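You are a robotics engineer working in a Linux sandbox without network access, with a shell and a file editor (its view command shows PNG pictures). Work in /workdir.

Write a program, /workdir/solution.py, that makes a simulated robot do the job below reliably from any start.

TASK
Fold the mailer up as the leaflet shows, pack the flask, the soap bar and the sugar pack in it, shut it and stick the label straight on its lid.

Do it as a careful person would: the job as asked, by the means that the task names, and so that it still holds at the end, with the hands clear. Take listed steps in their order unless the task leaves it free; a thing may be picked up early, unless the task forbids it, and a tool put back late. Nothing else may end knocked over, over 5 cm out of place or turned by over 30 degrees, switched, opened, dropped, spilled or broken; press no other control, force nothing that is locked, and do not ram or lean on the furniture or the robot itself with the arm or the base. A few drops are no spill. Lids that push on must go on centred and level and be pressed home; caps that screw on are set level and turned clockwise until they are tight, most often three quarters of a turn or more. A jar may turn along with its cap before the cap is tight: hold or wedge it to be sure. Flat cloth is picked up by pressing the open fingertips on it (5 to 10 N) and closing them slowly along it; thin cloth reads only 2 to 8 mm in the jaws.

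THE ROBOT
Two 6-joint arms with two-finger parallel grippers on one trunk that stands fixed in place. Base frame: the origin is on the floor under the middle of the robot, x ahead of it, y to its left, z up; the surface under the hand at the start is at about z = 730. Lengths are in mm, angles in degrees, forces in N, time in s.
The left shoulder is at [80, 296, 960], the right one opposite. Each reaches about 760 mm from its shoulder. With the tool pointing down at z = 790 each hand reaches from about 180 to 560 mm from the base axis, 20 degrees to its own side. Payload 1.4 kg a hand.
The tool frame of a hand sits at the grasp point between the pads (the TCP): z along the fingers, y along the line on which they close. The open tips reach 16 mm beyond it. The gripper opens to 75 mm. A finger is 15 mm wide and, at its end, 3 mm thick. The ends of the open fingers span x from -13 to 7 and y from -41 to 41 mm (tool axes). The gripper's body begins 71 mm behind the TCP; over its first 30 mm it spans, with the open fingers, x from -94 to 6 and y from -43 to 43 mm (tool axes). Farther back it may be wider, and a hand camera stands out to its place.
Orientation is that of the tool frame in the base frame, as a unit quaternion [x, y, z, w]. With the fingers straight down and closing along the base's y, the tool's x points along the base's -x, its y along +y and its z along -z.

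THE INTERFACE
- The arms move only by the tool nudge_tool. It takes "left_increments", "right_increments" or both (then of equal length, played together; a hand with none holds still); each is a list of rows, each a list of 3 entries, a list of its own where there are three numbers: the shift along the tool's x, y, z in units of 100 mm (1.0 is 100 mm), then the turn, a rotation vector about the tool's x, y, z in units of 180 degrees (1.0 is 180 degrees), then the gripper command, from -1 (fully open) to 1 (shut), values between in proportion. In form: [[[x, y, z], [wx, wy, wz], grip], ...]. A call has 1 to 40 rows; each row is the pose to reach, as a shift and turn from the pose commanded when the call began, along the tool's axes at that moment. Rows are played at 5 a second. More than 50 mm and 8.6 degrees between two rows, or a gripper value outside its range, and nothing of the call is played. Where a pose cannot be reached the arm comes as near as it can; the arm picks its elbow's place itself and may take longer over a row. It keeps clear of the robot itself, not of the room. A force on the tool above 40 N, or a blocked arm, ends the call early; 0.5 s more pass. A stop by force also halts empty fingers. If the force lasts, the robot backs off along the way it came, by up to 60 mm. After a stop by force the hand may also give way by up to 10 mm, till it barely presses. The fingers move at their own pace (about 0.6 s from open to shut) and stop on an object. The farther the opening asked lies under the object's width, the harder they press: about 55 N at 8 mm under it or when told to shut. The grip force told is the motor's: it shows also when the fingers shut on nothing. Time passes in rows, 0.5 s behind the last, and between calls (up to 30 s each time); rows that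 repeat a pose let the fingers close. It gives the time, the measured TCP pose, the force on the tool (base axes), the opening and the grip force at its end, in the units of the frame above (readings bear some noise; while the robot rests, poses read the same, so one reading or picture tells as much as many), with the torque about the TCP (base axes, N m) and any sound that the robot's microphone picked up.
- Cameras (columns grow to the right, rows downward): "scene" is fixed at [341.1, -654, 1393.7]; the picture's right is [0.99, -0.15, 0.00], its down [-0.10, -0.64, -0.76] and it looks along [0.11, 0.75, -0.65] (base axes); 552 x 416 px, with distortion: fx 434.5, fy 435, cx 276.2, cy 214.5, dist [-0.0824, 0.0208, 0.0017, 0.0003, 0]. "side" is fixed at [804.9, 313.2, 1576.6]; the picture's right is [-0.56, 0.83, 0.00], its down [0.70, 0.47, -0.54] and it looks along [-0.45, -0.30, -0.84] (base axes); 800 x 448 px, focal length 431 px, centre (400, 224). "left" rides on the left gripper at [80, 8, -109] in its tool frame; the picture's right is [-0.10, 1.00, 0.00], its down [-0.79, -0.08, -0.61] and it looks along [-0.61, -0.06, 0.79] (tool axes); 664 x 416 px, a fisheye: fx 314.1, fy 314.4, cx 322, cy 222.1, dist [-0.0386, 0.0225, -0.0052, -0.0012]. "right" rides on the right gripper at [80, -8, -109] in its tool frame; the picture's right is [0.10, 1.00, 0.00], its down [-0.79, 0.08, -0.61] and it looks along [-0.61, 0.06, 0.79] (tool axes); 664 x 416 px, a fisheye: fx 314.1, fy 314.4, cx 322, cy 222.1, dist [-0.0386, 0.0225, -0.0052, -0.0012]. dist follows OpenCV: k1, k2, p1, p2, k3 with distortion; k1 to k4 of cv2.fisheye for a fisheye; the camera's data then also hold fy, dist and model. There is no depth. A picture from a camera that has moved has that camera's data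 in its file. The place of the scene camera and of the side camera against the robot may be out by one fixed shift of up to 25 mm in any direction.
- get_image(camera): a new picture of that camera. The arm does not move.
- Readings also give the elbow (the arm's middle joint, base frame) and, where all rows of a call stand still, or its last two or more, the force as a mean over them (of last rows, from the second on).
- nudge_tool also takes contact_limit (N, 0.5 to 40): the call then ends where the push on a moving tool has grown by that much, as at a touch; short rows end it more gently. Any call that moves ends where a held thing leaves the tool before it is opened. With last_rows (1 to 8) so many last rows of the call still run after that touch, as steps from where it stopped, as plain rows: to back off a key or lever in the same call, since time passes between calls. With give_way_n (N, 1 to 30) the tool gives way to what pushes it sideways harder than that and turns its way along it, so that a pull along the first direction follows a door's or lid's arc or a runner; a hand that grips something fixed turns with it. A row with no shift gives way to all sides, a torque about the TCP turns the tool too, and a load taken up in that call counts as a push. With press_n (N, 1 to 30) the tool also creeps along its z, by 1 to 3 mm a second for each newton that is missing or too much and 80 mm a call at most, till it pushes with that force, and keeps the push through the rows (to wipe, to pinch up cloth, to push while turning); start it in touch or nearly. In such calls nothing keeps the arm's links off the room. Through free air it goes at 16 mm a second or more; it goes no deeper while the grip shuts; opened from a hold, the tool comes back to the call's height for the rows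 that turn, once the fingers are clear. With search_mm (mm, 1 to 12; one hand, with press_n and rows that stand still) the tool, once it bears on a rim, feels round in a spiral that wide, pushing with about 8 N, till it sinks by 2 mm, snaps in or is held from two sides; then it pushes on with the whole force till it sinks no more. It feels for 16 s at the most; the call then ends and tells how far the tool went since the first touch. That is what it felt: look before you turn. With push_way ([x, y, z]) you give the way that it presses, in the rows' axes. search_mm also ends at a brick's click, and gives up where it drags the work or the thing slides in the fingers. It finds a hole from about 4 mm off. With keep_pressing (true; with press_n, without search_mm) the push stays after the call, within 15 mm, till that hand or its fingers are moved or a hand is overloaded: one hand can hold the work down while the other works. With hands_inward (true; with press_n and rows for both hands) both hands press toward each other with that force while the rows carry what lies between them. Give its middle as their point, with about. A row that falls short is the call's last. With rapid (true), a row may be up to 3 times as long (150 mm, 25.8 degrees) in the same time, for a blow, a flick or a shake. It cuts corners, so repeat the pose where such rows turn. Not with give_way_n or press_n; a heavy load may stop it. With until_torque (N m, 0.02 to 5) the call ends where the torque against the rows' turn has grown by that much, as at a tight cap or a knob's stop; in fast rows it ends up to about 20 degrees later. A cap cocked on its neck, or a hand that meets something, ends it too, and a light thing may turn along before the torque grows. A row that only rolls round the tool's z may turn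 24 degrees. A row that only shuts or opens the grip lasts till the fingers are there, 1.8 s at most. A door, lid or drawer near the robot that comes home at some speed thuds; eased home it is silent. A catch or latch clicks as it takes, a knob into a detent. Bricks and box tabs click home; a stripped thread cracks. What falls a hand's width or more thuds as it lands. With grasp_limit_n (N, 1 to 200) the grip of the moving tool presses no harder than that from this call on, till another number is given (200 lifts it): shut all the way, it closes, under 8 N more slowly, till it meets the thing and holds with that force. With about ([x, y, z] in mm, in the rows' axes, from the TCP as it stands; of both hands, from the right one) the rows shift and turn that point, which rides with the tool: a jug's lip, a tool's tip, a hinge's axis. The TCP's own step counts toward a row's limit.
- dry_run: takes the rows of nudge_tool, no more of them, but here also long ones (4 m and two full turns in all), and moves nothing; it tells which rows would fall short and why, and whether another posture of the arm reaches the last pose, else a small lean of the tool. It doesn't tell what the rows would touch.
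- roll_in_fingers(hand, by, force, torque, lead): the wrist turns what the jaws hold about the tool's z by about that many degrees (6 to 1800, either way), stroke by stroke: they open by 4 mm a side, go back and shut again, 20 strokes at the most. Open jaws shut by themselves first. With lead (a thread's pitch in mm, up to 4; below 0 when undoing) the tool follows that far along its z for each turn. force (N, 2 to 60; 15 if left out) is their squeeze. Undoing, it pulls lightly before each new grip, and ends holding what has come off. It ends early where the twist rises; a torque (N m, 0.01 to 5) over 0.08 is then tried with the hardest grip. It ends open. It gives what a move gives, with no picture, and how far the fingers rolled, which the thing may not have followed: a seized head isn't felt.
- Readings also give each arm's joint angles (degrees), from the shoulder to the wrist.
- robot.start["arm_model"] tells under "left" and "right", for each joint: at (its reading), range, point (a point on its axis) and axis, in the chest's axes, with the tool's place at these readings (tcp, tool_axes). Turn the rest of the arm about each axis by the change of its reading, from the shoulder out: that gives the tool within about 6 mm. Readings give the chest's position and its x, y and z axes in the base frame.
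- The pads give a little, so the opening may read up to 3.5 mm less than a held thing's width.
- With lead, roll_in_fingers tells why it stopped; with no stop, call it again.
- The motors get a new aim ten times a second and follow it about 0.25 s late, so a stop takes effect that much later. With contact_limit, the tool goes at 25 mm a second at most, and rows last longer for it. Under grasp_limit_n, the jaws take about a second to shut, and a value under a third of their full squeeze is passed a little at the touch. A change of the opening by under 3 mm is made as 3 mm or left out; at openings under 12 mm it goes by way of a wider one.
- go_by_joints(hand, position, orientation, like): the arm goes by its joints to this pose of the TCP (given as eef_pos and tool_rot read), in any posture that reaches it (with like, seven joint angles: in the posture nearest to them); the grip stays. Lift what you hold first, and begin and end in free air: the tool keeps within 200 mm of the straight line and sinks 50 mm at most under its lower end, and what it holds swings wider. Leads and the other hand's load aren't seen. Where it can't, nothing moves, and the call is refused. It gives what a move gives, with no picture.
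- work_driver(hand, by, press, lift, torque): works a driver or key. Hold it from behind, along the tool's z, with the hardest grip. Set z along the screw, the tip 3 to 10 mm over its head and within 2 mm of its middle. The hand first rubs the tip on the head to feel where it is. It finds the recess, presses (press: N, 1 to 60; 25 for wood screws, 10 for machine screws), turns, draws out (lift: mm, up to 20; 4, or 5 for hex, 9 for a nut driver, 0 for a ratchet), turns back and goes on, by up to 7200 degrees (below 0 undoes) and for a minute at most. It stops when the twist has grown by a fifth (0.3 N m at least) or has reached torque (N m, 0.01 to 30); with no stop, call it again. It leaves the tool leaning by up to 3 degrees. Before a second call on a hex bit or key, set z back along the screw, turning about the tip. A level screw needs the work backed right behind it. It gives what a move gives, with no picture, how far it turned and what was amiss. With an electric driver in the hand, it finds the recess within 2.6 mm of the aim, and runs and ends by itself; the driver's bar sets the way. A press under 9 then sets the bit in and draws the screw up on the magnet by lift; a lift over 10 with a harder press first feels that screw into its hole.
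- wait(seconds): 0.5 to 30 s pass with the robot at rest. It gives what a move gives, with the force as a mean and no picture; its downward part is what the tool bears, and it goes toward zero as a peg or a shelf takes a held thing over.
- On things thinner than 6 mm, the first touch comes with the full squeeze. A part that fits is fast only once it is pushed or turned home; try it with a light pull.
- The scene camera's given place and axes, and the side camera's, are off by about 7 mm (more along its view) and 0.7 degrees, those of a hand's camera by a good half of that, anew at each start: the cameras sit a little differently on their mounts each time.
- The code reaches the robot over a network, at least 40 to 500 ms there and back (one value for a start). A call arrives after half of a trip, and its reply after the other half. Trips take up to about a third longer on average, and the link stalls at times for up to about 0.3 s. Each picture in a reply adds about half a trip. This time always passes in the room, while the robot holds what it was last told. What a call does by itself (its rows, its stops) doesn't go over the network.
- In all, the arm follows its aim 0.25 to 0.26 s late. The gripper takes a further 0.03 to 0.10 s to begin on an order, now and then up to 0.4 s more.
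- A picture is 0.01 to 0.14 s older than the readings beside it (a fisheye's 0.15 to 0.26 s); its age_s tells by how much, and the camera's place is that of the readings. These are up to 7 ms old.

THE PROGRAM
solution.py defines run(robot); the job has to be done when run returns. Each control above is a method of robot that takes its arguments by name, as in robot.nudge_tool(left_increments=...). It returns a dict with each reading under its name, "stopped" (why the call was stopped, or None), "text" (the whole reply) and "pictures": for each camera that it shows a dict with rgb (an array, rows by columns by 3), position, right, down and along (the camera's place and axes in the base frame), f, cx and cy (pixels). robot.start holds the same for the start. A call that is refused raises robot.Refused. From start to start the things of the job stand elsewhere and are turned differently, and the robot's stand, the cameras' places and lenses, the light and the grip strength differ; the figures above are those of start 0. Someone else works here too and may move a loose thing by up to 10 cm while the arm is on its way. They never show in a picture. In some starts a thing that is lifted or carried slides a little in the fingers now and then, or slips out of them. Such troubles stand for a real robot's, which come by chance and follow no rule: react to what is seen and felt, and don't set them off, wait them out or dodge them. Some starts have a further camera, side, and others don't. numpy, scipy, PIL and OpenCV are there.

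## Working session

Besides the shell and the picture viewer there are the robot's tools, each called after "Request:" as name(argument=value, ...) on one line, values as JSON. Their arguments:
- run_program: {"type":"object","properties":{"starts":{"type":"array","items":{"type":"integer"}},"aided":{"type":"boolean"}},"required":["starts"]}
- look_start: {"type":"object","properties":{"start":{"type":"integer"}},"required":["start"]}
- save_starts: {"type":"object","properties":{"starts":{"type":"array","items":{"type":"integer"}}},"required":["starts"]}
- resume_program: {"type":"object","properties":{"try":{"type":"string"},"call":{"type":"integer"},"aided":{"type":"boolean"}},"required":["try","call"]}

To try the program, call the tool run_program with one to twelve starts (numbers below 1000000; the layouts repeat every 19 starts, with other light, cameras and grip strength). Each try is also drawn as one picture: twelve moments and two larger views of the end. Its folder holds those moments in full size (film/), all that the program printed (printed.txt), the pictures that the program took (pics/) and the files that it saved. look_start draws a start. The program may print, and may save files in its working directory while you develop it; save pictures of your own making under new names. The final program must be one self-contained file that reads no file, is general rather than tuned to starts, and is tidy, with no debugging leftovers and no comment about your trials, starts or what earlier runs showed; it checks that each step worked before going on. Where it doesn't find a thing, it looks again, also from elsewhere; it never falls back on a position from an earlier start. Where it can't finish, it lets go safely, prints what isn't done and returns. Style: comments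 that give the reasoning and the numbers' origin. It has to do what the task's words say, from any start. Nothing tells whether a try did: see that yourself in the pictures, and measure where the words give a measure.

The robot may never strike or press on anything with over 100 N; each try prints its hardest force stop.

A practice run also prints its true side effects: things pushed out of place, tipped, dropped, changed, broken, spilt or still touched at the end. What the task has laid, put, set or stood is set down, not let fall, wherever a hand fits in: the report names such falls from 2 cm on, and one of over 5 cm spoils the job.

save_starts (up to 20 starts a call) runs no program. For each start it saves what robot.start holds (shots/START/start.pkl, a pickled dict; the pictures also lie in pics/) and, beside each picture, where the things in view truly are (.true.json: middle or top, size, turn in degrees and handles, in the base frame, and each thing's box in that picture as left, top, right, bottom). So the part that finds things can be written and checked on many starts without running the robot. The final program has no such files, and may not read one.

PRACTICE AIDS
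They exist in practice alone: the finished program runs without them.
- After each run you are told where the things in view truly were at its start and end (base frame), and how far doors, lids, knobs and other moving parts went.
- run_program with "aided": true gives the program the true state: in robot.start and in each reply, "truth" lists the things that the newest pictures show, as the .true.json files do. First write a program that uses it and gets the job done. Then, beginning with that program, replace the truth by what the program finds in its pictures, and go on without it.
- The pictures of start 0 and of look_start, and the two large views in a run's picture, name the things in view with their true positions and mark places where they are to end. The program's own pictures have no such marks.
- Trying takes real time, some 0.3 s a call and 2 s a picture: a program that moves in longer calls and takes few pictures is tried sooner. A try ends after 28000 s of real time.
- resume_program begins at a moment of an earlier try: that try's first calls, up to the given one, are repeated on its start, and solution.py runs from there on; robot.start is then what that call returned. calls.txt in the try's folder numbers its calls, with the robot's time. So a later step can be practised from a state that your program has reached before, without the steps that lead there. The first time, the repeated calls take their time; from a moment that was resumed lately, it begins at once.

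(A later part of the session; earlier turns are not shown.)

Request:
run_program(starts=[6,7,11,13,15,49,30,1,4,9], aided=true)

```text
start 6: the program ran to its end; ended at 215 s after 82 calls; force stops 0; side effects: none; picture: runs/097_start6/film.png
truly, at the start (base frame, mm): mailer middle [334.0, -68.0, 731.0], turned -99.0 degrees; flask middle [465.0, 206.0, 740.0], turned -18.0 degrees; mailer inside top [338.0, -68.0, 733.0], turned -99.0 degrees; soap bar middle [653.0, 300.0, 740.0], turned 170.0 degrees; sugar pack middle [236.0, 383.0, 740.0], turned 83.0 degrees; label middle [301.0, -401.0, 805.0], turned -102.0 degrees; mailer right outer wall middle [313.0, -201.0, 731.0], turned to -0.0 degrees (shut 90.0, open 0.0); mailer front wall middle [245.0, -54.0, 731.0], turned to 0.0 degrees (shut 90.0, open 0.0); mailer right front ear middle [226.0, -179.0, 731.0], turned to -0.0 degrees (shut 90.0, open 0.0); mailer right wall top middle [308.0, -236.0, 731.0], turned to 0.0 degrees (shut 90.0, open 0.0); mailer right back ear middle [402.0, -206.0, 731.0], turned to 0.0 degrees (shut 90.0, open 0.0); mailer back wall middle [423.0, -82.0, 731.0], turned to -0.0 degrees (shut 90.0, open 0.0); mailer left inner wall middle [365.0, 134.0, 731.0], turned to 0.0 degrees (shut 90.0, open 0.0); mailer right inner wall middle [302.0, -269.0, 731.0], turned to 0.0 degrees (shut 90.0, open 0.0); mailer left wall top middle [360.0, 100.0, 731.0], turned to 0.0 degrees (shut 90.0, open 0.0); mailer left outer wall middle [355.0, 66.0, 731.0], turned to -0.0 degrees (shut 90.0, open 0.0)
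truly, at the end (base frame, mm): mailer middle [336.0, -67.0, 732.0], turned -99.0 degrees; flask middle [465.0, 206.0, 740.0], turned -18.0 degrees; mailer inside top [340.0, -68.0, 733.0], turned -99.0 degrees; soap bar middle [653.0, 300.0, 740.0], turned 170.0 degrees; sugar pack middle [236.0, 383.0, 740.0], turned 83.0 degrees; label middle [419.0, -91.0, 734.0], turned -99.0 degrees; label feeder middle [360.0, -413.0, 767.0], turned -102.0 degrees; mailer right inner wall middle [304.0, -269.0, 732.0], turned to -0.0 degrees (shut 90.0, open 0.0); mailer right wall top middle [309.0, -235.0, 732.0], turned to -0.0 degrees (shut 90.0, open 0.0); mailer right outer wall middle [314.0, -201.0, 732.0], turned to 0.0 degrees (shut 90.0, open 0.0); mailer right back ear middle [404.0, -206.0, 732.0], turned to 0.0 degrees (shut 90.0, open 0.0); mailer right front ear middle [228.0, -178.0, 732.0], turned to 0.0 degrees (shut 90.0, open 0.0); mailer left inner wall middle [368.0, 134.0, 732.0], turned to -0.0 degrees (shut 90.0, open 0.0); mailer right lid wing middle [495.0, -210.0, 732.0], turned to 0.0 degrees (shut 90.0, open 0.0); mailer left wall top middle [362.0, 100.0, 732.0], turned to -0.0 degrees (shut 90.0, open 0.0); mailer left front ear middle [267.0, 71.0, 732.0], turned to 0.0 degrees (shut 90.0, open 0.0)
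truly, parts that move: mailer right outer wall turns from 90 (shut) to 0 (open) degrees: -0 at the start, -0 to -0 on the way, 0 at the end; mailer front wall turns from 90 (shut) to 0 (open) degrees: 0 at the start, 0 to 0 on the way, -0 at the end; mailer right front ear turns from 90 (shut) to 0 (open) degrees: -0 at the start, -0 to -0 on the way, 0 at the end; mailer right wall top turns from 90 (shut) to 0 (open) degrees: 0 at the start, 0 to 0 on the way, -0 at the end; mailer right back ear turns from 90 (shut) to 0 (open) degrees: 0 at the start, 0 to 0 on the way, 0 at the end; mailer back wall turns from 90 (shut) to 0 (open) degrees: -0 at the start, -0 to -0 on the way, -0 at the end; mailer left inner wall turns from 90 (shut) to 0 (open) degrees: 0 at the start, 0 to 0 on the way, -0 at the end; mailer right inner wall turns from 90 (shut) to 0 (open) degrees: 0 at the start, 0 to 0 on the way, -0 at the end

start 7: the program ran to its end; ended at 204 s after 82 calls; force stops 0; side effects: none; picture: runs/097_start7/film.png
truly, at the start (base frame, mm): mailer middle [311.0, -53.0, 731.0], turned -98.0 degrees; flask middle [297.0, 385.0, 740.0], turned 133.0 degrees; mailer inside top [315.0, -53.0, 733.0], turned -98.0 degrees; soap bar middle [556.0, 238.0, 740.0], turned 155.0 degrees; sugar pack middle [401.0, 263.0, 740.0], turned 10.0 degrees; label middle [304.0, -356.0, 805.0], turned -110.0 degrees; mailer back wall middle [401.0, -66.0, 731.0], turned to -0.0 degrees (shut 90.0, open 0.0); mailer front wall middle [222.0, -40.0, 731.0], turned to 0.0 degrees (shut 90.0, open 0.0); mailer right outer wall middle [292.0, -187.0, 731.0], turned to -0.0 degrees (shut 90.0, open 0.0); mailer right back ear middle [382.0,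 -190.0, 731.0], turned to 0.0 degrees (shut 90.0, open 0.0); mailer right front ear middle [205.0, -165.0, 731.0], turned to -0.0 degrees (shut 90.0, open 0.0); mailer left outer wall middle [330.0, 81.0, 731.0], turned to -0.0 degrees (shut 90.0, open 0.0); mailer right wall top middle [287.0, -221.0, 731.0], turned to 0.0 degrees (shut 90.0, open 0.0); mailer left back ear middle [417.0, 59.0, 731.0], turned to 0.0 degrees (shut 90.0, open 0.0); mailer lid middle [489.0, -78.0, 731.0], turned to -0.0 degrees (shut 90.0, open 0.0); mailer left front ear middle [241.0, 85.0, 731.0], turned to -0.0 degrees (shut 90.0, open 0.0)
truly, at the end (base frame, mm): mailer middle [315.0, -53.0, 731.0], turned -98.0 degrees; flask middle [297.0, 385.0, 740.0], turned 133.0 degrees; mailer inside top [319.0, -54.0, 733.0], turned -98.0 degrees; soap bar middle [556.0, 238.0, 740.0], turned 155.0 degrees; sugar pack middle [401.0, 263.0, 740.0], turned 10.0 degrees; label middle [392.0, -77.0, 733.0], turned -99.0 degrees; label feeder middle [360.0, -377.0, 767.0], turned -110.0 degrees; mailer right inner wall middle [286.0, -255.0, 732.0], turned to -0.0 degrees (shut 90.0, open 0.0); mailer right wall top middle [291.0, -221.0, 732.0], turned to -0.0 degrees (shut 90.0, open 0.0); mailer right outer wall middle [296.0, -187.0, 732.0], turned to 0.0 degrees (shut 90.0, open 0.0); mailer right back ear middle [386.0, -191.0, 732.0], turned to 0.0 degrees (shut 90.0, open 0.0); mailer right front ear middle [209.0, -165.0, 732.0], turned to 0.0 degrees (shut 90.0, open 0.0); mailer left inner wall middle [344.0, 149.0, 732.0], turned to -0.0 degrees (shut 90.0, open 0.0); mailer right lid wing middle [477.0, -193.0, 732.0], turned to 0.0 degrees (shut 90.0, open 0.0); mailer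 left wall top middle [340.0, 115.0, 732.0], turned to -0.0 degrees (shut 90.0, open 0.0); mailer left outer wall middle [335.0, 80.0, 732.0], turned to 0.0 degrees (shut 90.0, open 0.0)
truly, parts that move: mailer back wall turns from 90 (shut) to 0 (open) degrees: -0 at the start, -0 to -0 on the way, -0 at the end; mailer front wall turns from 90 (shut) to 0 (open) degrees: 0 at the start, 0 to 0 on the way, -0 at the end; mailer right outer wall turns from 90 (shut) to 0 (open) degrees: -0 at the start, -0 to -0 on the way, 0 at the end; mailer right back ear turns from 90 (shut) to 0 (open) degrees: 0 at the start, 0 to 0 on the way, 0 at the end; mailer right front ear turns from 90 (shut) to 0 (open) degrees: -0 at the start, -0 to -0 on the way, 0 at the end; mailer left outer wall turns from 90 (shut) to 0 (open) degrees: -0 at the start, -0 to -0 on the way, 0 at the end; mailer right wall top turns from 90 (shut) to 0 (open) degrees: 0 at the start, 0 to 0 on the way, -0 at the end; mailer left back ear turns from 90 (shut) to 0 (open) degrees: 0 at the start, 0 to 0 on the way, 0 at the end

start 11: the program ran to its end; ended at 216 s after 82 calls; force stops 0; side effects: none; picture: runs/097_start11/film.png
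truly, at the start (base frame, mm): mailer middle [330.0, -24.0, 732.0], turned -73.0 degrees; flask middle [256.0, 361.0, 740.0], turned -165.0 degrees; mailer inside top [334.0, -23.0, 733.0], turned -73.0 degrees; soap bar middle [439.0, 330.0, 740.0], turned -91.0 degrees; sugar pack middle [508.0, 229.0, 740.0], turned 16.0 degrees; label middle [283.0, -303.0, 805.0], turned -111.0 degrees; mailer front wall middle [244.0, -50.0, 732.0], turned to 0.0 degrees (shut 90.0, open 0.0); mailer right front ear middle [282.0, -171.0, 732.0], turned to 0.0 degrees (shut 90.0, open 0.0); mailer left inner wall middle [271.0, 171.0, 732.0], turned to 0.0 degrees (shut 90.0, open 0.0); mailer left wall top middle [281.0, 138.0, 732.0], turned to 0.0 degrees (shut 90.0, open 0.0); mailer left front ear middle [208.0, 71.0, 732.0], turned to 0.0 degrees (shut 90.0, open 0.0); mailer right outer wall middle [369.0, -153.0, 732.0], turned to 0.0 degrees (shut 90.0, open 0.0); mailer left outer wall middle [291.0, 105.0, 732.0], turned to 0.0 degrees (shut 90.0, open 0.0); mailer back wall middle [417.0, 2.0, 732.0], turned to -0.0 degrees (shut 90.0, open 0.0); mailer left back ear middle [379.0, 122.0, 732.0], turned to 0.0 degrees (shut 90.0, open 0.0); mailer right wall top middle [380.0, -187.0, 732.0], turned to -0.0 degrees (shut 90.0, open 0.0)
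truly, at the end (base frame, mm): mailer middle [334.0, -19.0, 731.0], turned -72.0 degrees; flask middle [256.0, 361.0, 740.0], turned -165.0 degrees; mailer inside top [338.0, -18.0, 733.0], turned -72.0 degrees; soap bar middle [439.0, 330.0, 740.0], turned -91.0 degrees; sugar pack middle [508.0, 229.0, 740.0], turned 16.0 degrees; label middle [422.0, -6.0, 734.0], turned -74.0 degrees; label feeder middle [339.0, -325.0, 767.0], turned -111.0 degrees; mailer right inner wall middle [397.0, -214.0, 732.0], turned to -0.0 degrees (shut 90.0, open 0.0); mailer left inner wall middle [271.0, 175.0, 732.0], turned to 0.0 degrees (shut 90.0, open 0.0); mailer right wall top middle [387.0, -181.0, 732.0], turned to -0.0 degrees (shut 90.0, open 0.0); mailer right front ear middle [288.0, -167.0, 732.0], turned to 0.0 degrees (shut 90.0, open 0.0); mailer left wall top middle [282.0, 142.0, 732.0], turned to 0.0 degrees (shut 90.0, open 0.0); mailer right outer wall middle [376.0, -148.0, 732.0], turned to 0.1 degrees (shut 90.0, open 0.0); mailer left back ear middle [380.0, 128.0, 732.0], turned to 0.5 degrees (shut 90.0, open 0.0); mailer left outer wall middle [292.0, 109.0, 732.0], turned to 0.3 degrees (shut 90.0, open 0.0); mailer left lid wing middle [470.0, 146.0, 732.0], turned to 0.5 degrees (shut 90.0, open 0.0)
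truly, parts that move: mailer front wall turns from 90 (shut) to 0 (open) degrees: 0 at the start, 0 to 0 on the way, 0 at the end; mailer right front ear turns from 90 (shut) to 0 (open) degrees: 0 at the start, 0 to 0 on the way, 0 at the end; mailer left inner wall turns from 90 (shut) to 0 (open) degrees: 0 at the start, 0 to 0 on the way, 0 at the end; mailer left wall top turns from 90 (shut) to 0 (open) degrees: 0 at the start, 0 to 0 on the way, 0 at the end; mailer left front ear turns from 90 (shut) to 0 (open) degrees: 0 at the start, 0 to 0 on the way, 0 at the end; mailer right outer wall turns from 90 (shut) to 0 (open) degrees: 0 at the start, 0 to 0.1 on the way, 0.1 at the end; mailer left outer wall turns from 90 (shut) to 0 (open) degrees: 0 at the start, 0 to 0.4 on the way, 0.3 at the end; mailer back wall turns from 90 (shut) to 0 (open) degrees: -0 at the start, -0 to -0 on the way, -0 at the end

start 13: the program ran to its end; ended at 205 s after 82 calls; force stops 0; side effects: none; picture: runs/097_start13/film.png
truly, at the start (base frame, mm): mailer middle [283.0, -17.0, 731.0], turned -114.0 degrees; flask middle [287.0, 398.0, 740.0], turned -154.0 degrees; mailer inside top [287.0, -19.0, 733.0], turned -114.0 degrees; soap bar middle [598.0, 385.0, 740.0], turned 64.0 degrees; sugar pack middle [529.0, 215.0, 740.0], turned -71.0 degrees; label middle [279.0, -311.0, 805.0], turned -106.0 degrees; mailer back wall middle [366.0, -54.0, 731.0], turned to -0.0 degrees (shut 90.0, open 0.0); mailer right back ear middle [313.0, -169.0, 731.0], turned to 0.0 degrees (shut 90.0, open 0.0); mailer right outer wall middle [228.0, -141.0, 731.0], turned to -0.0 degrees (shut 90.0, open 0.0); mailer lid middle [447.0, -90.0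, 731.0], turned to -0.0 degrees (shut 90.0, open 0.0); mailer right wall top middle [214.0, -173.0, 731.0], turned to 0.0 degrees (shut 90.0, open 0.0); mailer left inner wall middle [366.0, 169.0, 731.0], turned to 0.0 degrees (shut 90.0, open 0.0); mailer right lid wing middle [401.0, -196.0, 731.0], turned to 0.0 degrees (shut 90.0, open 0.0); mailer front wall middle [200.0, 19.0, 731.0], turned to 0.0 degrees (shut 90.0, open 0.0); mailer left back ear middle [416.0, 62.0, 731.0], turned to 0.0 degrees (shut 90.0, open 0.0); mailer left wall top middle [352.0, 138.0, 731.0], turned to 0.0 degrees (shut 90.0, open 0.0)
truly, at the end (base frame, mm): mailer middle [288.0, -19.0, 732.0], turned -114.0 degrees; flask middle [287.0, 398.0, 740.0], turned -154.0 degrees; mailer inside top [292.0, -20.0, 733.0], turned -114.0 degrees; soap bar middle [598.0, 385.0, 740.0], turned 64.0 degrees; sugar pack middle [529.0, 215.0, 740.0], turned -71.0 degrees; label middle [361.0, -62.0, 734.0], turned -115.0 degrees; label feeder middle [336.0, -327.0, 767.0], turned -106.0 degrees; mailer right inner wall middle [204.0, -205.0, 732.0], turned to -0.0 degrees (shut 90.0, open 0.0); mailer right back ear middle [318.0, -170.0, 732.0], turned to 0.1 degrees (shut 90.0, open 0.0); mailer right lid wing middle [405.0, -198.0, 732.0], turned to 0.1 degrees (shut 90.0, open 0.0); mailer left inner wall middle [372.0, 168.0, 732.0], turned to -0.0 degrees (shut 90.0, open 0.0); mailer right wall top middle [219.0, -173.0, 732.0], turned to -0.0 degrees (shut 90.0, open 0.0); mailer left wall top middle [358.0, 136.0, 732.0], turned to -0.0 degrees (shut 90.0, open 0.0); mailer right outer wall middle [233.0, -142.0, 732.0], turned to 0.0 degrees (shut 90.0, open 0.0); mailer left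 front ear middle [259.0, 133.0, 732.0], turned to 0.0 degrees (shut 90.0, open 0.0); mailer left outer wall middle [344.0, 105.0, 732.0], turned to 0.0 degrees (shut 90.0, open 0.0)
truly, parts that move: mailer back wall turns from 90 (shut) to 0 (open) degrees: -0 at the start, -0 to -0 on the way, -0 at the end; mailer right back ear turns from 90 (shut) to 0 (open) degrees: 0 at the start, 0 to 0.1 on the way, 0.1 at the end; mailer right outer wall turns from 90 (shut) to 0 (open) degrees: -0 at the start, -0 to 0.1 on the way, 0 at the end; mailer lid turns from 90 (shut) to 0 (open) degrees: -0 at the start, -0 to -0 on the way, 0 at the end; mailer right wall top turns from 90 (shut) to 0 (open) degrees: 0 at the start, 0 to 0 on the way, -0 at the end; mailer left inner wall turns from 90 (shut) to 0 (open) degrees: 0 at the start, 0 to 0 on the way, -0 at the end; mailer right lid wing turns from 90 (shut) to 0 (open) degrees: 0 at the start, 0 to 0.1 on the way, 0.1 at the end; mailer front wall turns from 90 (shut) to 0 (open) degrees: 0 at the start, 0 to 0 on the way, -0 at the end

start 15: the program ran to its end; ended at 138 s after 59 calls; force stops 0; side effects: none; picture: runs/097_start15/film.png
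truly, at the start (base frame, mm): mailer middle [275.0, 162.0, 731.0], turned -84.0 degrees; flask middle [353.0, 447.0, 740.0], turned 4.0 degrees; mailer inside top [279.0, 162.0, 733.0], turned -84.0 degrees; soap bar middle [491.0, 427.0, 740.0], turned 73.0 degrees; sugar pack middle [225.0, 452.0, 740.0], turned -96.0 degrees; label middle [243.0, -300.0, 805.0], turned -65.0 degrees; mailer right outer wall middle [290.0, 28.0, 731.0], turned to -0.0 degrees (shut 90.0, open 0.0); mailer left inner wall middle [252.0, 365.0, 731.0], turned to 0.0 degrees (shut 90.0, open 0.0); mailer right wall top middle [294.0, -7.0, 731.0], turned to 0.0 degrees (shut 90.0, open 0.0); mailer right front ear middle [200.0, 27.0, 731.0], turned to -0.0 degrees (shut 90.0, open 0.0); mailer left wall top middle [256.0, 331.0, 731.0], turned to 0.0 degrees (shut 90.0, open 0.0); mailer right inner wall middle [298.0, -41.0, 731.0], turned to 0.0 degrees (shut 90.0, open 0.0); mailer right back ear middle [378.0, 47.0, 731.0], turned to 0.0 degrees (shut 90.0, open 0.0); mailer left outer wall middle [260.0, 296.0, 731.0], turned to -0.0 degrees (shut 90.0, open 0.0); mailer left back ear middle [350.0, 297.0, 731.0], turned to 0.0 degrees (shut 90.0, open 0.0); mailer front wall middle [185.0, 152.0, 731.0], turned to 0.0 degrees (shut 90.0, open 0.0)
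truly, at the end (base frame, mm): mailer middle [275.0, 162.0, 731.0], turned -84.0 degrees; flask middle [353.0, 447.0, 740.0], turned 4.0 degrees; mailer inside top [279.0, 162.0, 733.0], turned -84.0 degrees; soap bar middle [491.0, 427.0, 740.0], turned 73.0 degrees; sugar pack middle [225.0, 452.0, 740.0], turned -96.0 degrees; label middle [243.0, -300.0, 805.0], turned -65.0 degrees; label feeder middle [297.0, -274.0, 767.0], turned -65.0 degrees; mailer left inner wall middle [252.0, 365.0, 731.0], turned to 0.0 degrees (shut 90.0, open 0.0); mailer left wall top middle [256.0, 331.0, 731.0], turned to 0.0 degrees (shut 90.0, open 0.0); mailer left outer wall middle [260.0, 296.0, 731.0], turned to -0.0 degrees (shut 90.0, open 0.0); mailer left back ear middle [350.0, 297.0, 731.0], turned to 0.0 degrees (shut 90.0, open 0.0); mailer left front ear middle [172.0, 278.0, 731.0], turned to -0.0 degrees (shut 90.0, open 0.0); mailer left lid wing middle [441.0, 297.0, 731.0], turned to 0.0 degrees (shut 90.0, open 0.0); mailer back wall middle [365.0, 172.0, 731.0], turned to -0.0 degrees (shut 90.0, open 0.0); mailer lid middle [453.0, 182.0, 731.0], turned to -0.0 degrees (shut 90.0, open 0.0); mailer front wall middle [185.0, 152.0, 731.0], turned to 0.0 degrees (shut 90.0, open 0.0)
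truly, parts that move: mailer right outer wall turns from 90 (shut) to 0 (open) degrees: -0 at the start, -0 to -0 on the way, -0 at the end; mailer left inner wall turns from 90 (shut) to 0 (open) degrees: 0 at the start, 0 to 0 on the way, 0 at the end; mailer right wall top turns from 90 (shut) to 0 (open) degrees: 0 at the start, 0 to 0 on the way, 0 at the end; mailer right front ear turns from 90 (shut) to 0 (open) degrees: -0 at the start, -0 to -0 on the way, -0 at the end; mailer left wall top turns from 90 (shut) to 0 (open) degrees: 0 at the start, 0 to 0 on the way, 0 at the end; mailer right inner wall turns from 90 (shut) to 0 (open) degrees: 0 at the start, 0 to 0 on the way, 0 at the end; mailer right back ear turns from 90 (shut) to 0 (open) degrees: 0 at the start, 0 to 0 on the way, 0 at the end; mailer left outer wall turns from 90 (shut) to 0 (open) degrees: -0 at the start, -0 to -0 on the way, -0 at the end

start 49: the program ran to its end; ended at 202 s after 82 calls; force stops 0; side effects: none; picture: runs/097_start49/film.png
truly, at the start (base frame, mm): mailer middle [330.0, -24.0, 732.0], turned -73.0 degrees; flask middle [256.0, 361.0, 740.0], turned -165.0 degrees; mailer inside top [334.0, -23.0, 733.0], turned -73.0 degrees; soap bar middle [439.0, 330.0, 740.0], turned -91.0 degrees; sugar pack middle [508.0, 229.0, 740.0], turned 16.0 degrees; label middle [283.0, -303.0, 805.0], turned -111.0 degrees; mailer front wall middle [244.0, -50.0, 732.0], turned to 0.0 degrees (shut 90.0, open 0.0); mailer right front ear middle [282.0, -171.0, 732.0], turned to 0.0 degrees (shut 90.0, open 0.0); mailer left front ear middle [208.0, 71.0, 732.0], turned to 0.0 degrees (shut 90.0, open 0.0); mailer right outer wall middle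 [369.0, -153.0, 732.0], turned to 0.0 degrees (shut 90.0, open 0.0); mailer left outer wall middle [291.0, 105.0, 732.0], turned to 0.0 degrees (shut 90.0, open 0.0); mailer back wall middle [417.0, 2.0, 732.0], turned to -0.0 degrees (shut 90.0, open 0.0); mailer right wall top middle [380.0, -187.0, 732.0], turned to -0.0 degrees (shut 90.0, open 0.0); mailer left wall top middle [281.0, 138.0, 732.0], turned to 0.0 degrees (shut 90.0, open 0.0); mailer left inner wall middle [271.0, 171.0, 732.0], turned to 0.0 degrees (shut 90.0, open 0.0); mailer right back ear middle [452.0, -119.0, 732.0], turned to -0.0 degrees (shut 90.0, open 0.0)
truly, at the end (base frame, mm): mailer middle [331.0, -22.0, 732.0], turned -73.0 degrees; flask middle [256.0, 361.0, 740.0], turned -165.0 degrees; mailer inside top [335.0, -21.0, 733.0], turned -73.0 degrees; soap bar middle [439.0, 330.0, 740.0], turned -91.0 degrees; sugar pack middle [508.0, 229.0, 740.0], turned 16.0 degrees; label middle [420.0, -10.0, 734.0], turned -74.0 degrees; label feeder middle [339.0, -325.0, 767.0], turned -111.0 degrees; mailer right inner wall middle [390.0, -217.0, 732.0], turned to -0.0 degrees (shut 90.0, open 0.0); mailer left inner wall middle [273.0, 174.0, 732.0], turned to -0.0 degrees (shut 90.0, open 0.0); mailer right wall top middle [380.0, -185.0, 732.0], turned to -0.0 degrees (shut 90.0, open 0.0); mailer right front ear middle [282.0, -168.0, 732.0], turned to 0.0 degrees (shut 90.0, open 0.0); mailer right outer wall middle [370.0, -151.0, 732.0], turned to 0.3 degrees (shut 90.0, open 0.0); mailer left wall top middle [283.0, 141.0, 732.0], turned to -0.0 degrees (shut 90.0, open 0.0); mailer left back ear middle [380.0, 125.0, 732.0], turned to 0.3 degrees (shut 90.0, open 0.0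); mailer left outer wall middle [293.0, 107.0, 732.0], turned to 0.3 degrees (shut 90.0, open 0.0); mailer left lid wing middle [471.0, 140.0, 732.0], turned to 0.3 degrees (shut 90.0, open 0.0)
truly, parts that move: mailer front wall turns from 90 (shut) to 0 (open) degrees: 0 at the start, 0 to 0 on the way, 0 at the end; mailer right front ear turns from 90 (shut) to 0 (open) degrees: 0 at the start, 0 to 0 on the way, 0 at the end; mailer left front ear turns from 90 (shut) to 0 (open) degrees: 0 at the start, 0 to 0 on the way, 0 at the end; mailer right outer wall turns from 90 (shut) to 0 (open) degrees: 0 at the start, 0 to 0.5 on the way, 0.3 at the end; mailer left outer wall turns from 90 (shut) to 0 (open) degrees: 0 at the start, 0 to 0.3 on the way, 0.3 at the end; mailer back wall turns from 90 (shut) to 0 (open) degrees: -0 at the start, -0 to -0 on the way, -0 at the end; mailer right wall top turns from 90 (shut) to 0 (open) degrees: -0 at the start, -0 to -0 on the way, -0 at the end; mailer left wall top turns from 90 (shut) to 0 (open) degrees: 0 at the start, 0 to 0 on the way, -0 at the end

start 30: the program ran to its end; ended at 199 s after 82 calls; force stops 0; side effects: none; picture: runs/097_start30/film.png
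truly, at the start (base frame, mm): mailer middle [330.0, -24.0, 732.0], turned -73.0 degrees; flask middle [256.0, 361.0, 740.0], turned -165.0 degrees; mailer inside top [334.0, -23.0, 733.0], turned -73.0 degrees; soap bar middle [439.0, 330.0, 740.0], turned -91.0 degrees; sugar pack middle [508.0, 229.0, 740.0], turned 16.0 degrees; label middle [283.0, -303.0, 805.0], turned -111.0 degrees; mailer front wall middle [244.0, -50.0, 732.0], turned to 0.0 degrees (shut 90.0, open 0.0); mailer right outer wall middle [369.0, -153.0, 732.0], turned to 0.0 degrees (shut 90.0, open 0.0); mailer right front ear middle [282.0, -171.0, 732.0], turned to 0.0 degrees (shut 90.0, open 0.0); mailer right wall top middle [380.0, -187.0, 732.0], turned to -0.0 degrees (shut 90.0, open 0.0); mailer back wall middle [417.0, 2.0, 732.0], turned to -0.0 degrees (shut 90.0, open 0.0); mailer right back ear middle [452.0, -119.0, 732.0], turned to -0.0 degrees (shut 90.0, open 0.0); mailer right inner wall middle [389.0, -220.0, 732.0], turned to -0.0 degrees (shut 90.0, open 0.0); mailer left front ear middle [208.0, 71.0, 732.0], turned to 0.0 degrees (shut 90.0, open 0.0); mailer left outer wall middle [291.0, 105.0, 732.0], turned to 0.0 degrees (shut 90.0, open 0.0); mailer left inner wall middle [271.0, 171.0, 732.0], turned to 0.0 degrees (shut 90.0, open 0.0)
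truly, at the end (base frame, mm): mailer middle [332.0, -20.0, 732.0], turned -74.0 degrees; flask middle [256.0, 361.0, 740.0], turned -165.0 degrees; mailer inside top [336.0, -19.0, 733.0], turned -74.0 degrees; soap bar middle [439.0, 330.0, 740.0], turned -91.0 degrees; sugar pack middle [508.0, 229.0, 740.0], turned 16.0 degrees; label middle [421.0, -6.0, 734.0], turned -75.0 degrees; label feeder middle [339.0, -325.0, 767.0], turned -111.0 degrees; mailer right inner wall middle [389.0, -216.0, 732.0], turned to -0.0 degrees (shut 90.0, open 0.0); mailer left inner wall middle [275.0, 176.0, 732.0], turned to -0.0 degrees (shut 90.0, open 0.0); mailer right wall top middle [380.0, -183.0, 732.0], turned to 0.0 degrees (shut 90.0, open 0.0); mailer right front ear middle [282.0, -166.0, 732.0], turned to 0.0 degrees (shut 90.0, open 0.0); mailer left wall top middle [285.0, 143.0, 732.0], turned to -0.0 degrees (shut 90.0, open 0.0); mailer right outer wall middle [370.0, -150.0, 732.0], turned to 0.0 degrees (shut 90.0, open 0.0); mailer left back ear middle [383.0, 126.0, 732.0], turned to 0.2 degrees (shut 90.0, open 0.0); mailer left outer wall middle [295.0, 110.0, 732.0], turned to 0.2 degrees (shut 90.0, open 0.0); mailer left lid wing middle [473.0, 141.0, 732.0], turned to 0.2 degrees (shut 90.0, open 0.0)
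truly, parts that move: mailer front wall turns from 90 (shut) to 0 (open) degrees: 0 at the start, 0 to 0 on the way, 0 at the end; mailer right outer wall turns from 90 (shut) to 0 (open) degrees: 0 at the start, 0 to 0.1 on the way, 0 at the end; mailer right front ear turns from 90 (shut) to 0 (open) degrees: 0 at the start, 0 to 0 on the way, 0 at the end; mailer right wall top turns from 90 (shut) to 0 (open) degrees: -0 at the start, -0 to -0 on the way, 0 at the end; mailer back wall turns from 90 (shut) to 0 (open) degrees: -0 at the start, -0 to -0 on the way, -0 at the end; mailer right back ear turns from 90 (shut) to 0 (open) degrees: -0 at the start, -0 to 0.1 on the way, 0.1 at the end; mailer right inner wall turns from 90 (shut) to 0 (open) degrees: -0 at the start, -0 to -0 on the way, -0 at the end; mailer left front ear turns from 90 (shut) to 0 (open) degrees: 0 at the start, 0 to 0 on the way, 0 at the end

start 1: the program ran to its end; ended at 196 s after 82 calls; force stops 0; side effects: none; picture: runs/097_start1/film.png
truly, at the start (base frame, mm): mailer middle [359.0, 7.0, 731.0], turned -103.0 degrees; flask middle [289.0, 307.0, 740.0], turned -63.0 degrees; mailer inside top [363.0, 6.0, 733.0], turned -103.0 degrees; soap bar middle [563.0, 183.0, 740.0], turned 19.0 degrees; sugar pack middle [430.0, 386.0, 740.0], turned -178.0 degrees; label middle [481.0, -375.0, 805.0], turned -118.0 degrees; mailer right front ear middle [243.0, -96.0, 731.0], turned to -0.0 degrees (shut 90.0, open 0.0); mailer front wall middle [271.0, 27.0, 731.0], turned to 0.0 degrees (shut 90.0, open 0.0); mailer right outer wall middle [328.0, -125.0, 731.0], turned to -0.0 degrees (shut 90.0, open 0.0); mailer right wall top middle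 [320.0, -159.0, 731.0], turned to 0.0 degrees (shut 90.0, open 0.0); mailer left front ear middle [301.0, 150.0, 731.0], turned to -0.0 degrees (shut 90.0, open 0.0); mailer left inner wall middle [406.0, 205.0, 731.0], turned to 0.0 degrees (shut 90.0, open 0.0); mailer left wall top middle [398.0, 172.0, 731.0], turned to 0.0 degrees (shut 90.0, open 0.0); mailer right inner wall middle [312.0, -192.0, 731.0], turned to 0.0 degrees (shut 90.0, open 0.0); mailer left outer wall middle [390.0, 138.0, 731.0], turned to -0.0 degrees (shut 90.0, open 0.0); mailer right back ear middle [417.0, -137.0, 731.0], turned to 0.0 degrees (shut 90.0, open 0.0)
truly, at the end (base frame, mm): mailer middle [363.0, 9.0, 732.0], turned -104.0 degrees; flask middle [289.0, 307.0, 740.0], turned -63.0 degrees; mailer inside top [367.0, 8.0, 733.0], turned -104.0 degrees; soap bar middle [563.0, 183.0, 740.0], turned 19.0 degrees; sugar pack middle [430.0, 386.0, 740.0], turned -178.0 degrees; label middle [447.0, -25.0, 734.0], turned -104.0 degrees; label feeder middle [534.0, -403.0, 767.0], turned -118.0 degrees; mailer right inner wall middle [313.0, -189.0, 732.0], turned to -0.0 degrees (shut 90.0, open 0.0); mailer left inner wall middle [413.0, 207.0, 732.0], turned to -0.0 degrees (shut 90.0, open 0.0); mailer right wall top middle [322.0, -156.0, 732.0], turned to -0.0 degrees (shut 90.0, open 0.0); mailer left front ear middle [308.0, 153.0, 732.0], turned to 0.0 degrees (shut 90.0, open 0.0); mailer left wall top middle [405.0, 174.0, 732.0], turned to -0.0 degrees (shut 90.0, open 0.0); mailer left outer wall middle [396.0, 140.0, 732.0], turned to 0.0 degrees (shut 90.0, open 0.0); mailer right outer wall middle [330.0, -122.0, 732.0], turned to 0.1 degrees (shut 90.0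, open 0.0); mailer right back ear middle [419.0, -135.0, 732.0], turned to 0.1 degrees (shut 90.0, open 0.0); mailer right front ear middle [246.0, -92.0, 732.0], turned to 0.1 degrees (shut 90.0, open 0.0)
truly, parts that move: mailer right front ear turns from 90 (shut) to 0 (open) degrees: -0 at the start, -0 to 0.1 on the way, 0.1 at the end; mailer front wall turns from 90 (shut) to 0 (open) degrees: 0 at the start, 0 to 0 on the way, 0 at the end; mailer right outer wall turns from 90 (shut) to 0 (open) degrees: -0 at the start, -0 to 0.2 on the way, 0.1 at the end; mailer right wall top turns from 90 (shut) to 0 (open) degrees: 0 at the start, 0 to 0 on the way, -0 at the end; mailer left front ear turns from 90 (shut) to 0 (open) degrees: -0 at the start, -0 to -0 on the way, 0 at the end; mailer left inner wall turns from 90 (shut) to 0 (open) degrees: 0 at the start, 0 to 0 on the way, -0 at the end; mailer left wall top turns from 90 (shut) to 0 (open) degrees: 0 at the start, 0 to 0 on the way, -0 at the end; mailer right inner wall turns from 90 (shut) to 0 (open) degrees: 0 at the start, 0 to 0 on the way, -0 at the end

start 4: the program ran to its end; ended at 199 s after 82 calls; force stops 0; side effects: none; picture: runs/097_start4/film.png
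truly, at the start (base frame, mm): mailer middle [370.0, -72.0, 731.0], turned -112.0 degrees; flask middle [427.0, 319.0, 740.0], turned -148.0 degrees; mailer inside top [373.0, -74.0, 733.0], turned -112.0 degrees; soap bar middle [370.0, 218.0, 740.0], turned -178.0 degrees; sugar pack middle [587.0, 138.0, 740.0], turned 60.0 degrees; label middle [586.0, -353.0, 805.0], turned -101.0 degrees; mailer left inner wall middle [445.0, 118.0, 731.0], turned to 0.0 degrees (shut 90.0, open 0.0); mailer left wall top middle [432.0, 86.0, 731.0], turned to 0.0 degrees (shut 90.0, open 0.0); mailer left front ear middle [333.0, 78.0, 731.0], turned to -0.0 degrees (shut 90.0, open 0.0); mailer left outer wall middle [420.0, 53.0, 731.0], turned to -0.0 degrees (shut 90.0, open 0.0); mailer left back ear middle [499.0, 12.0, 731.0], turned to 0.0 degrees (shut 90.0, open 0.0); mailer right inner wall middle [294.0, -262.0, 731.0], turned to 0.0 degrees (shut 90.0, open 0.0); mailer front wall middle [286.0, -39.0, 731.0], turned to 0.0 degrees (shut 90.0, open 0.0); mailer right wall top middle [307.0, -230.0, 731.0], turned to 0.0 degrees (shut 90.0, open 0.0); mailer right outer wall middle [320.0, -198.0, 731.0], turned to -0.0 degrees (shut 90.0, open 0.0); mailer right back ear middle [406.0, -222.0, 731.0], turned to 0.0 degrees (shut 90.0, open 0.0)
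truly, at the end (base frame, mm): mailer middle [370.0, -75.0, 731.0], turned -110.0 degrees; flask middle [427.0, 319.0, 740.0], turned -148.0 degrees; mailer inside top [373.0, -76.0, 733.0], turned -110.0 degrees; soap bar middle [370.0, 218.0, 740.0], turned -178.0 degrees; sugar pack middle [587.0, 138.0, 740.0], turned 60.0 degrees; label middle [446.0, -116.0, 734.0], turned -110.0 degrees; mailer right inner wall middle [298.0, -266.0, 732.0], turned to -0.0 degrees (shut 90.0, open 0.0); mailer right wall top middle [310.0, -234.0, 732.0], turned to -0.0 degrees (shut 90.0, open 0.0); mailer right outer wall middle [322.0, -201.0, 732.0], turned to 0.0 degrees (shut 90.0, open 0.0); mailer right back ear middle [409.0, -224.0, 732.0], turned to 0.1 degrees (shut 90.0, open 0.0); mailer right lid wing middle [498.0, -246.0, 732.0], turned to 0.1 degrees (shut 90.0, open 0.0); mailer right front ear middle [242.0, -162.0, 732.0], turned to 0.0 degrees (shut 90.0, open 0.0); mailer left inner wall middle [441.0, 116.0, 732.0], turned to 0.0 degrees (shut 90.0, open 0.0); mailer back wall middle [455.0, -107.0, 731.0], turned to -0.0 degrees (shut 90.0, open 0.0); label feeder middle [645.0, -364.0, 767.0], turned -101.0 degrees; mailer left front ear middle [330.0, 74.0, 732.0], turned to -0.0 degrees (shut 90.0, open 0.0)
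truly, parts that move: mailer left inner wall turns from 90 (shut) to 0 (open) degrees: 0 at the start, 0 to 0 on the way, 0 at the end; mailer left wall top turns from 90 (shut) to 0 (open) degrees: 0 at the start, 0 to 0 on the way, 0 at the end; mailer left front ear turns from 90 (shut) to 0 (open) degrees: -0 at the start, -0 to -0 on the way, -0 at the end; mailer left outer wall turns from 90 (shut) to 0 (open) degrees: -0 at the start, -0 to -0 on the way, 0 at the end; mailer left back ear turns from 90 (shut) to 0 (open) degrees: 0 at the start, 0 to 0 on the way, 0 at the end; mailer right inner wall turns from 90 (shut) to 0 (open) degrees: 0 at the start, 0 to 0 on the way, -0 at the end; mailer front wall turns from 90 (shut) to 0 (open) degrees: 0 at the start, 0 to 0 on the way, 0 at the end; mailer right wall top turns from 90 (shut) to 0 (open) degrees: 0 at the start, 0 to 0 on the way, -0 at the end

start 9: the program ran to its end; ended at 150 s after 59 calls; force stops 0; side effects: none; picture: runs/097_start9/film.png
truly, at the start (base frame, mm): mailer middle [243.0, 152.0, 731.0], turned -82.0 degrees; flask middle [220.0, 512.0, 740.0], turned 95.0 degrees; mailer inside top [247.0, 153.0, 733.0], turned -82.0 degrees; soap bar middle [499.0, 383.0, 740.0], turned 90.0 degrees; sugar pack middle [399.0, 474.0, 740.0], turned -50.0 degrees; label middle [378.0, -180.0, 805.0], turned -91.0 degrees; mailer right outer wall middle [261.0, 18.0, 731.0], turned to -0.0 degrees (shut 90.0, open 0.0); mailer right wall top middle [266.0, -16.0, 731.0], turned to 0.0 degrees (shut 90.0, open 0.0); mailer right inner wall middle [270.0, -50.0, 731.0], turned to 0.0 degrees (shut 90.0, open 0.0); mailer right back ear middle [348.0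, 39.0, 731.0], turned to 0.0 degrees (shut 90.0, open 0.0); mailer right front ear middle [172.0, 16.0, 731.0], turned to -0.0 degrees (shut 90.0, open 0.0); mailer back wall middle [333.0, 164.0, 731.0], turned to -0.0 degrees (shut 90.0, open 0.0); mailer right lid wing middle [437.0, 61.0, 731.0], turned to 0.0 degrees (shut 90.0, open 0.0); mailer front wall middle [154.0, 140.0, 731.0], turned to 0.0 degrees (shut 90.0, open 0.0); mailer left inner wall middle [217.0, 355.0, 731.0], turned to 0.0 degrees (shut 90.0, open 0.0); mailer left wall top middle [221.0, 321.0, 731.0], turned to 0.0 degrees (shut 90.0, open 0.0)
truly, at the end (base frame, mm): mailer middle [243.0, 152.0, 731.0], turned -82.0 degrees; flask middle [220.0, 512.0, 740.0], turned 95.0 degrees; mailer inside top [247.0, 153.0, 733.0], turned -82.0 degrees; soap bar middle [499.0, 383.0, 740.0], turned 90.0 degrees; sugar pack middle [399.0, 474.0, 740.0], turned -50.0 degrees; label middle [378.0, -180.0, 805.0], turned -91.0 degrees; mailer left inner wall middle [217.0, 355.0, 731.0], turned to 0.0 degrees (shut 90.0, open 0.0); mailer left back ear middle [315.0, 289.0, 731.0], turned to 0.0 degrees (shut 90.0, open 0.0); mailer left wall top middle [221.0, 321.0, 731.0], turned to 0.0 degrees (shut 90.0, open 0.0); mailer left outer wall middle [226.0, 286.0, 731.0], turned to -0.0 degrees (shut 90.0, open 0.0); mailer left lid wing middle [407.0, 290.0, 731.0], turned to 0.0 degrees (shut 90.0, open 0.0); label feeder middle [438.0, -180.0, 767.0], turned -91.0 degrees; mailer left front ear middle [139.0, 266.0, 731.0], turned to -0.0 degrees (shut 90.0, open 0.0); mailer back wall middle [333.0, 164.0, 731.0], turned to -0.0 degrees (shut 90.0, open 0.0); mailer lid middle [421.0, 176.0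, 731.0], turned to -0.0 degrees (shut 90.0, open 0.0); mailer tuck flap middle [506.0, 187.0, 731.0], turned to -0.0 degrees (shut 90.0, open 0.0)
truly, parts that move: mailer right outer wall turns from 90 (shut) to 0 (open) degrees: -0 at the start, -0 to -0 on the way, -0 at the end; mailer right wall top turns from 90 (shut) to 0 (open) degrees: 0 at the start, 0 to 0 on the way, 0 at the end; mailer right inner wall turns from 90 (shut) to 0 (open) degrees: 0 at the start, 0 to 0 on the way, 0 at the end; mailer right back ear turns from 90 (shut) to 0 (open) degrees: 0 at the start, 0 to 0 on the way, 0 at the end; mailer right front ear turns from 90 (shut) to 0 (open) degrees: -0 at the start, -0 to -0 on the way, -0 at the end; mailer back wall turns from 90 (shut) to 0 (open) degrees: -0 at the start, -0 to -0 on the way, -0 at the end; mailer right lid wing turns from 90 (shut) to 0 (open) degrees: 0 at the start, 0 to 0 on the way, 0 at the end; mailer front wall turns from 90 (shut) to 0 (open) degrees: 0 at the start, 0 to 0 on the way, 0 at the end
```

```bash
cd /workdir; grep -h -E "FAIL|LABEL|\] label" runs/097_start*/log.txt | tr '\n' '|' | cut -c1-1200; echo; sleep 420; N=4 tools/mocksum.sh 9 18 17 15 13 7 0 1 2 3 4 5 8 10 12 14 16 | cut -c1-150; pgrep -f mock.py | wc -l
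```

```text
[58] label 0 50 0 1|[81] LABEL [13. 90.  2.] 0 0|[58] label 0 28 0 0.8|[81] LABEL [15. 88.  3.] -2 0|[58] label 0 28 0 0.8|[81] LABEL [10. 84.  2.] -1 0|[58] FAIL no hand can get at the label|[58] LABEL [456. -80.  74.] 19 0|[58] label 0 28 0 1.0|[81] LABEL [11. 89.  2.] -1 0|[58] label 0 50 0 1|[81] LABEL [13. 85.  3.] 0 0|[58] label 0 28 0 1.0|[81] LABEL [15. 89.  2.] -1 0|[58] label 0 23 0 1|[81] LABEL [11. 86.  2.] 0 0|[58] label 0 23 0 1|[81] LABEL [13. 80.  2.] -1 0|[58] FAIL no hand can get at the label|[58] LABEL [348.  87.  74.] -9 0|

== 9 mock ok, calls 865, 274 s slides 0
[389] site 403 92 -85 c1.2
== 18 mock ok, calls 844, 258 s slides 0
[382] site 379 88 -95 c1.2
== 17 mock ok, calls 763, 91 s slides 0
[330] site 382 38 -98 c1.2
== 15 mock ok, calls 857, 119 s slides 0
[407] site 405 42 -84 c1.2
== 13 mock ok, calls 761, 85 s slides 0
[345] site 383 13 -84 c1.2
== 7 mock ok, calls 772, 85 s slides 0
[356] site 381 -53 -86 c1.2
== 0 mock ok, calls 738, 84 s slides 0
[321] site 371 5 -94 c1.2
== 1 mock ok, calls 751, 78 s slides 0
[336] site 379 -43 -88 c1.2
== 2 mock ok, calls 761, 87 s slides 0
[332] site 396 27 -100 c1.2
== 3 mock ok, calls 776, 75 s slides 0
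[360] site 379 -48 -93 c1.2
== 4 mock ok, calls 773, 79 s slides 0
[336] site 370 -82 -94 c1.2
== 5 mock ok, calls 762, 86 s slides 0
[356] site 390 -69 -91 c1.2
== 8  slides 0
== 10 mock ok, calls 773, 80 s slides 0
[332] site 378 63 -97 c1.2
== 12  slides 0
== 14 mock ok, calls 80, 2 s slides 0
[56] label 180 35 -30 -0.2
[70] BAD right ['lay_label:2152', 'put_label_on:2335'] {'table': -9}
[71] BAD right ['lay_label:2154', 'put_label_on:2335'] {'table': -8}
== 16 mock ok, calls 96, 2 s slides 0
5
```

```bash
cd /workdir; sleep 60; python3 tools/build.py all; cp -r src old/src_098; N=4 tools/mocksum.sh 8 12 | cut -c1-150
```

```text
== 8 mock ok, calls 870, 124 s slides 0
[421] site 396 30 -91 c1.2
== 12  slides 0
```

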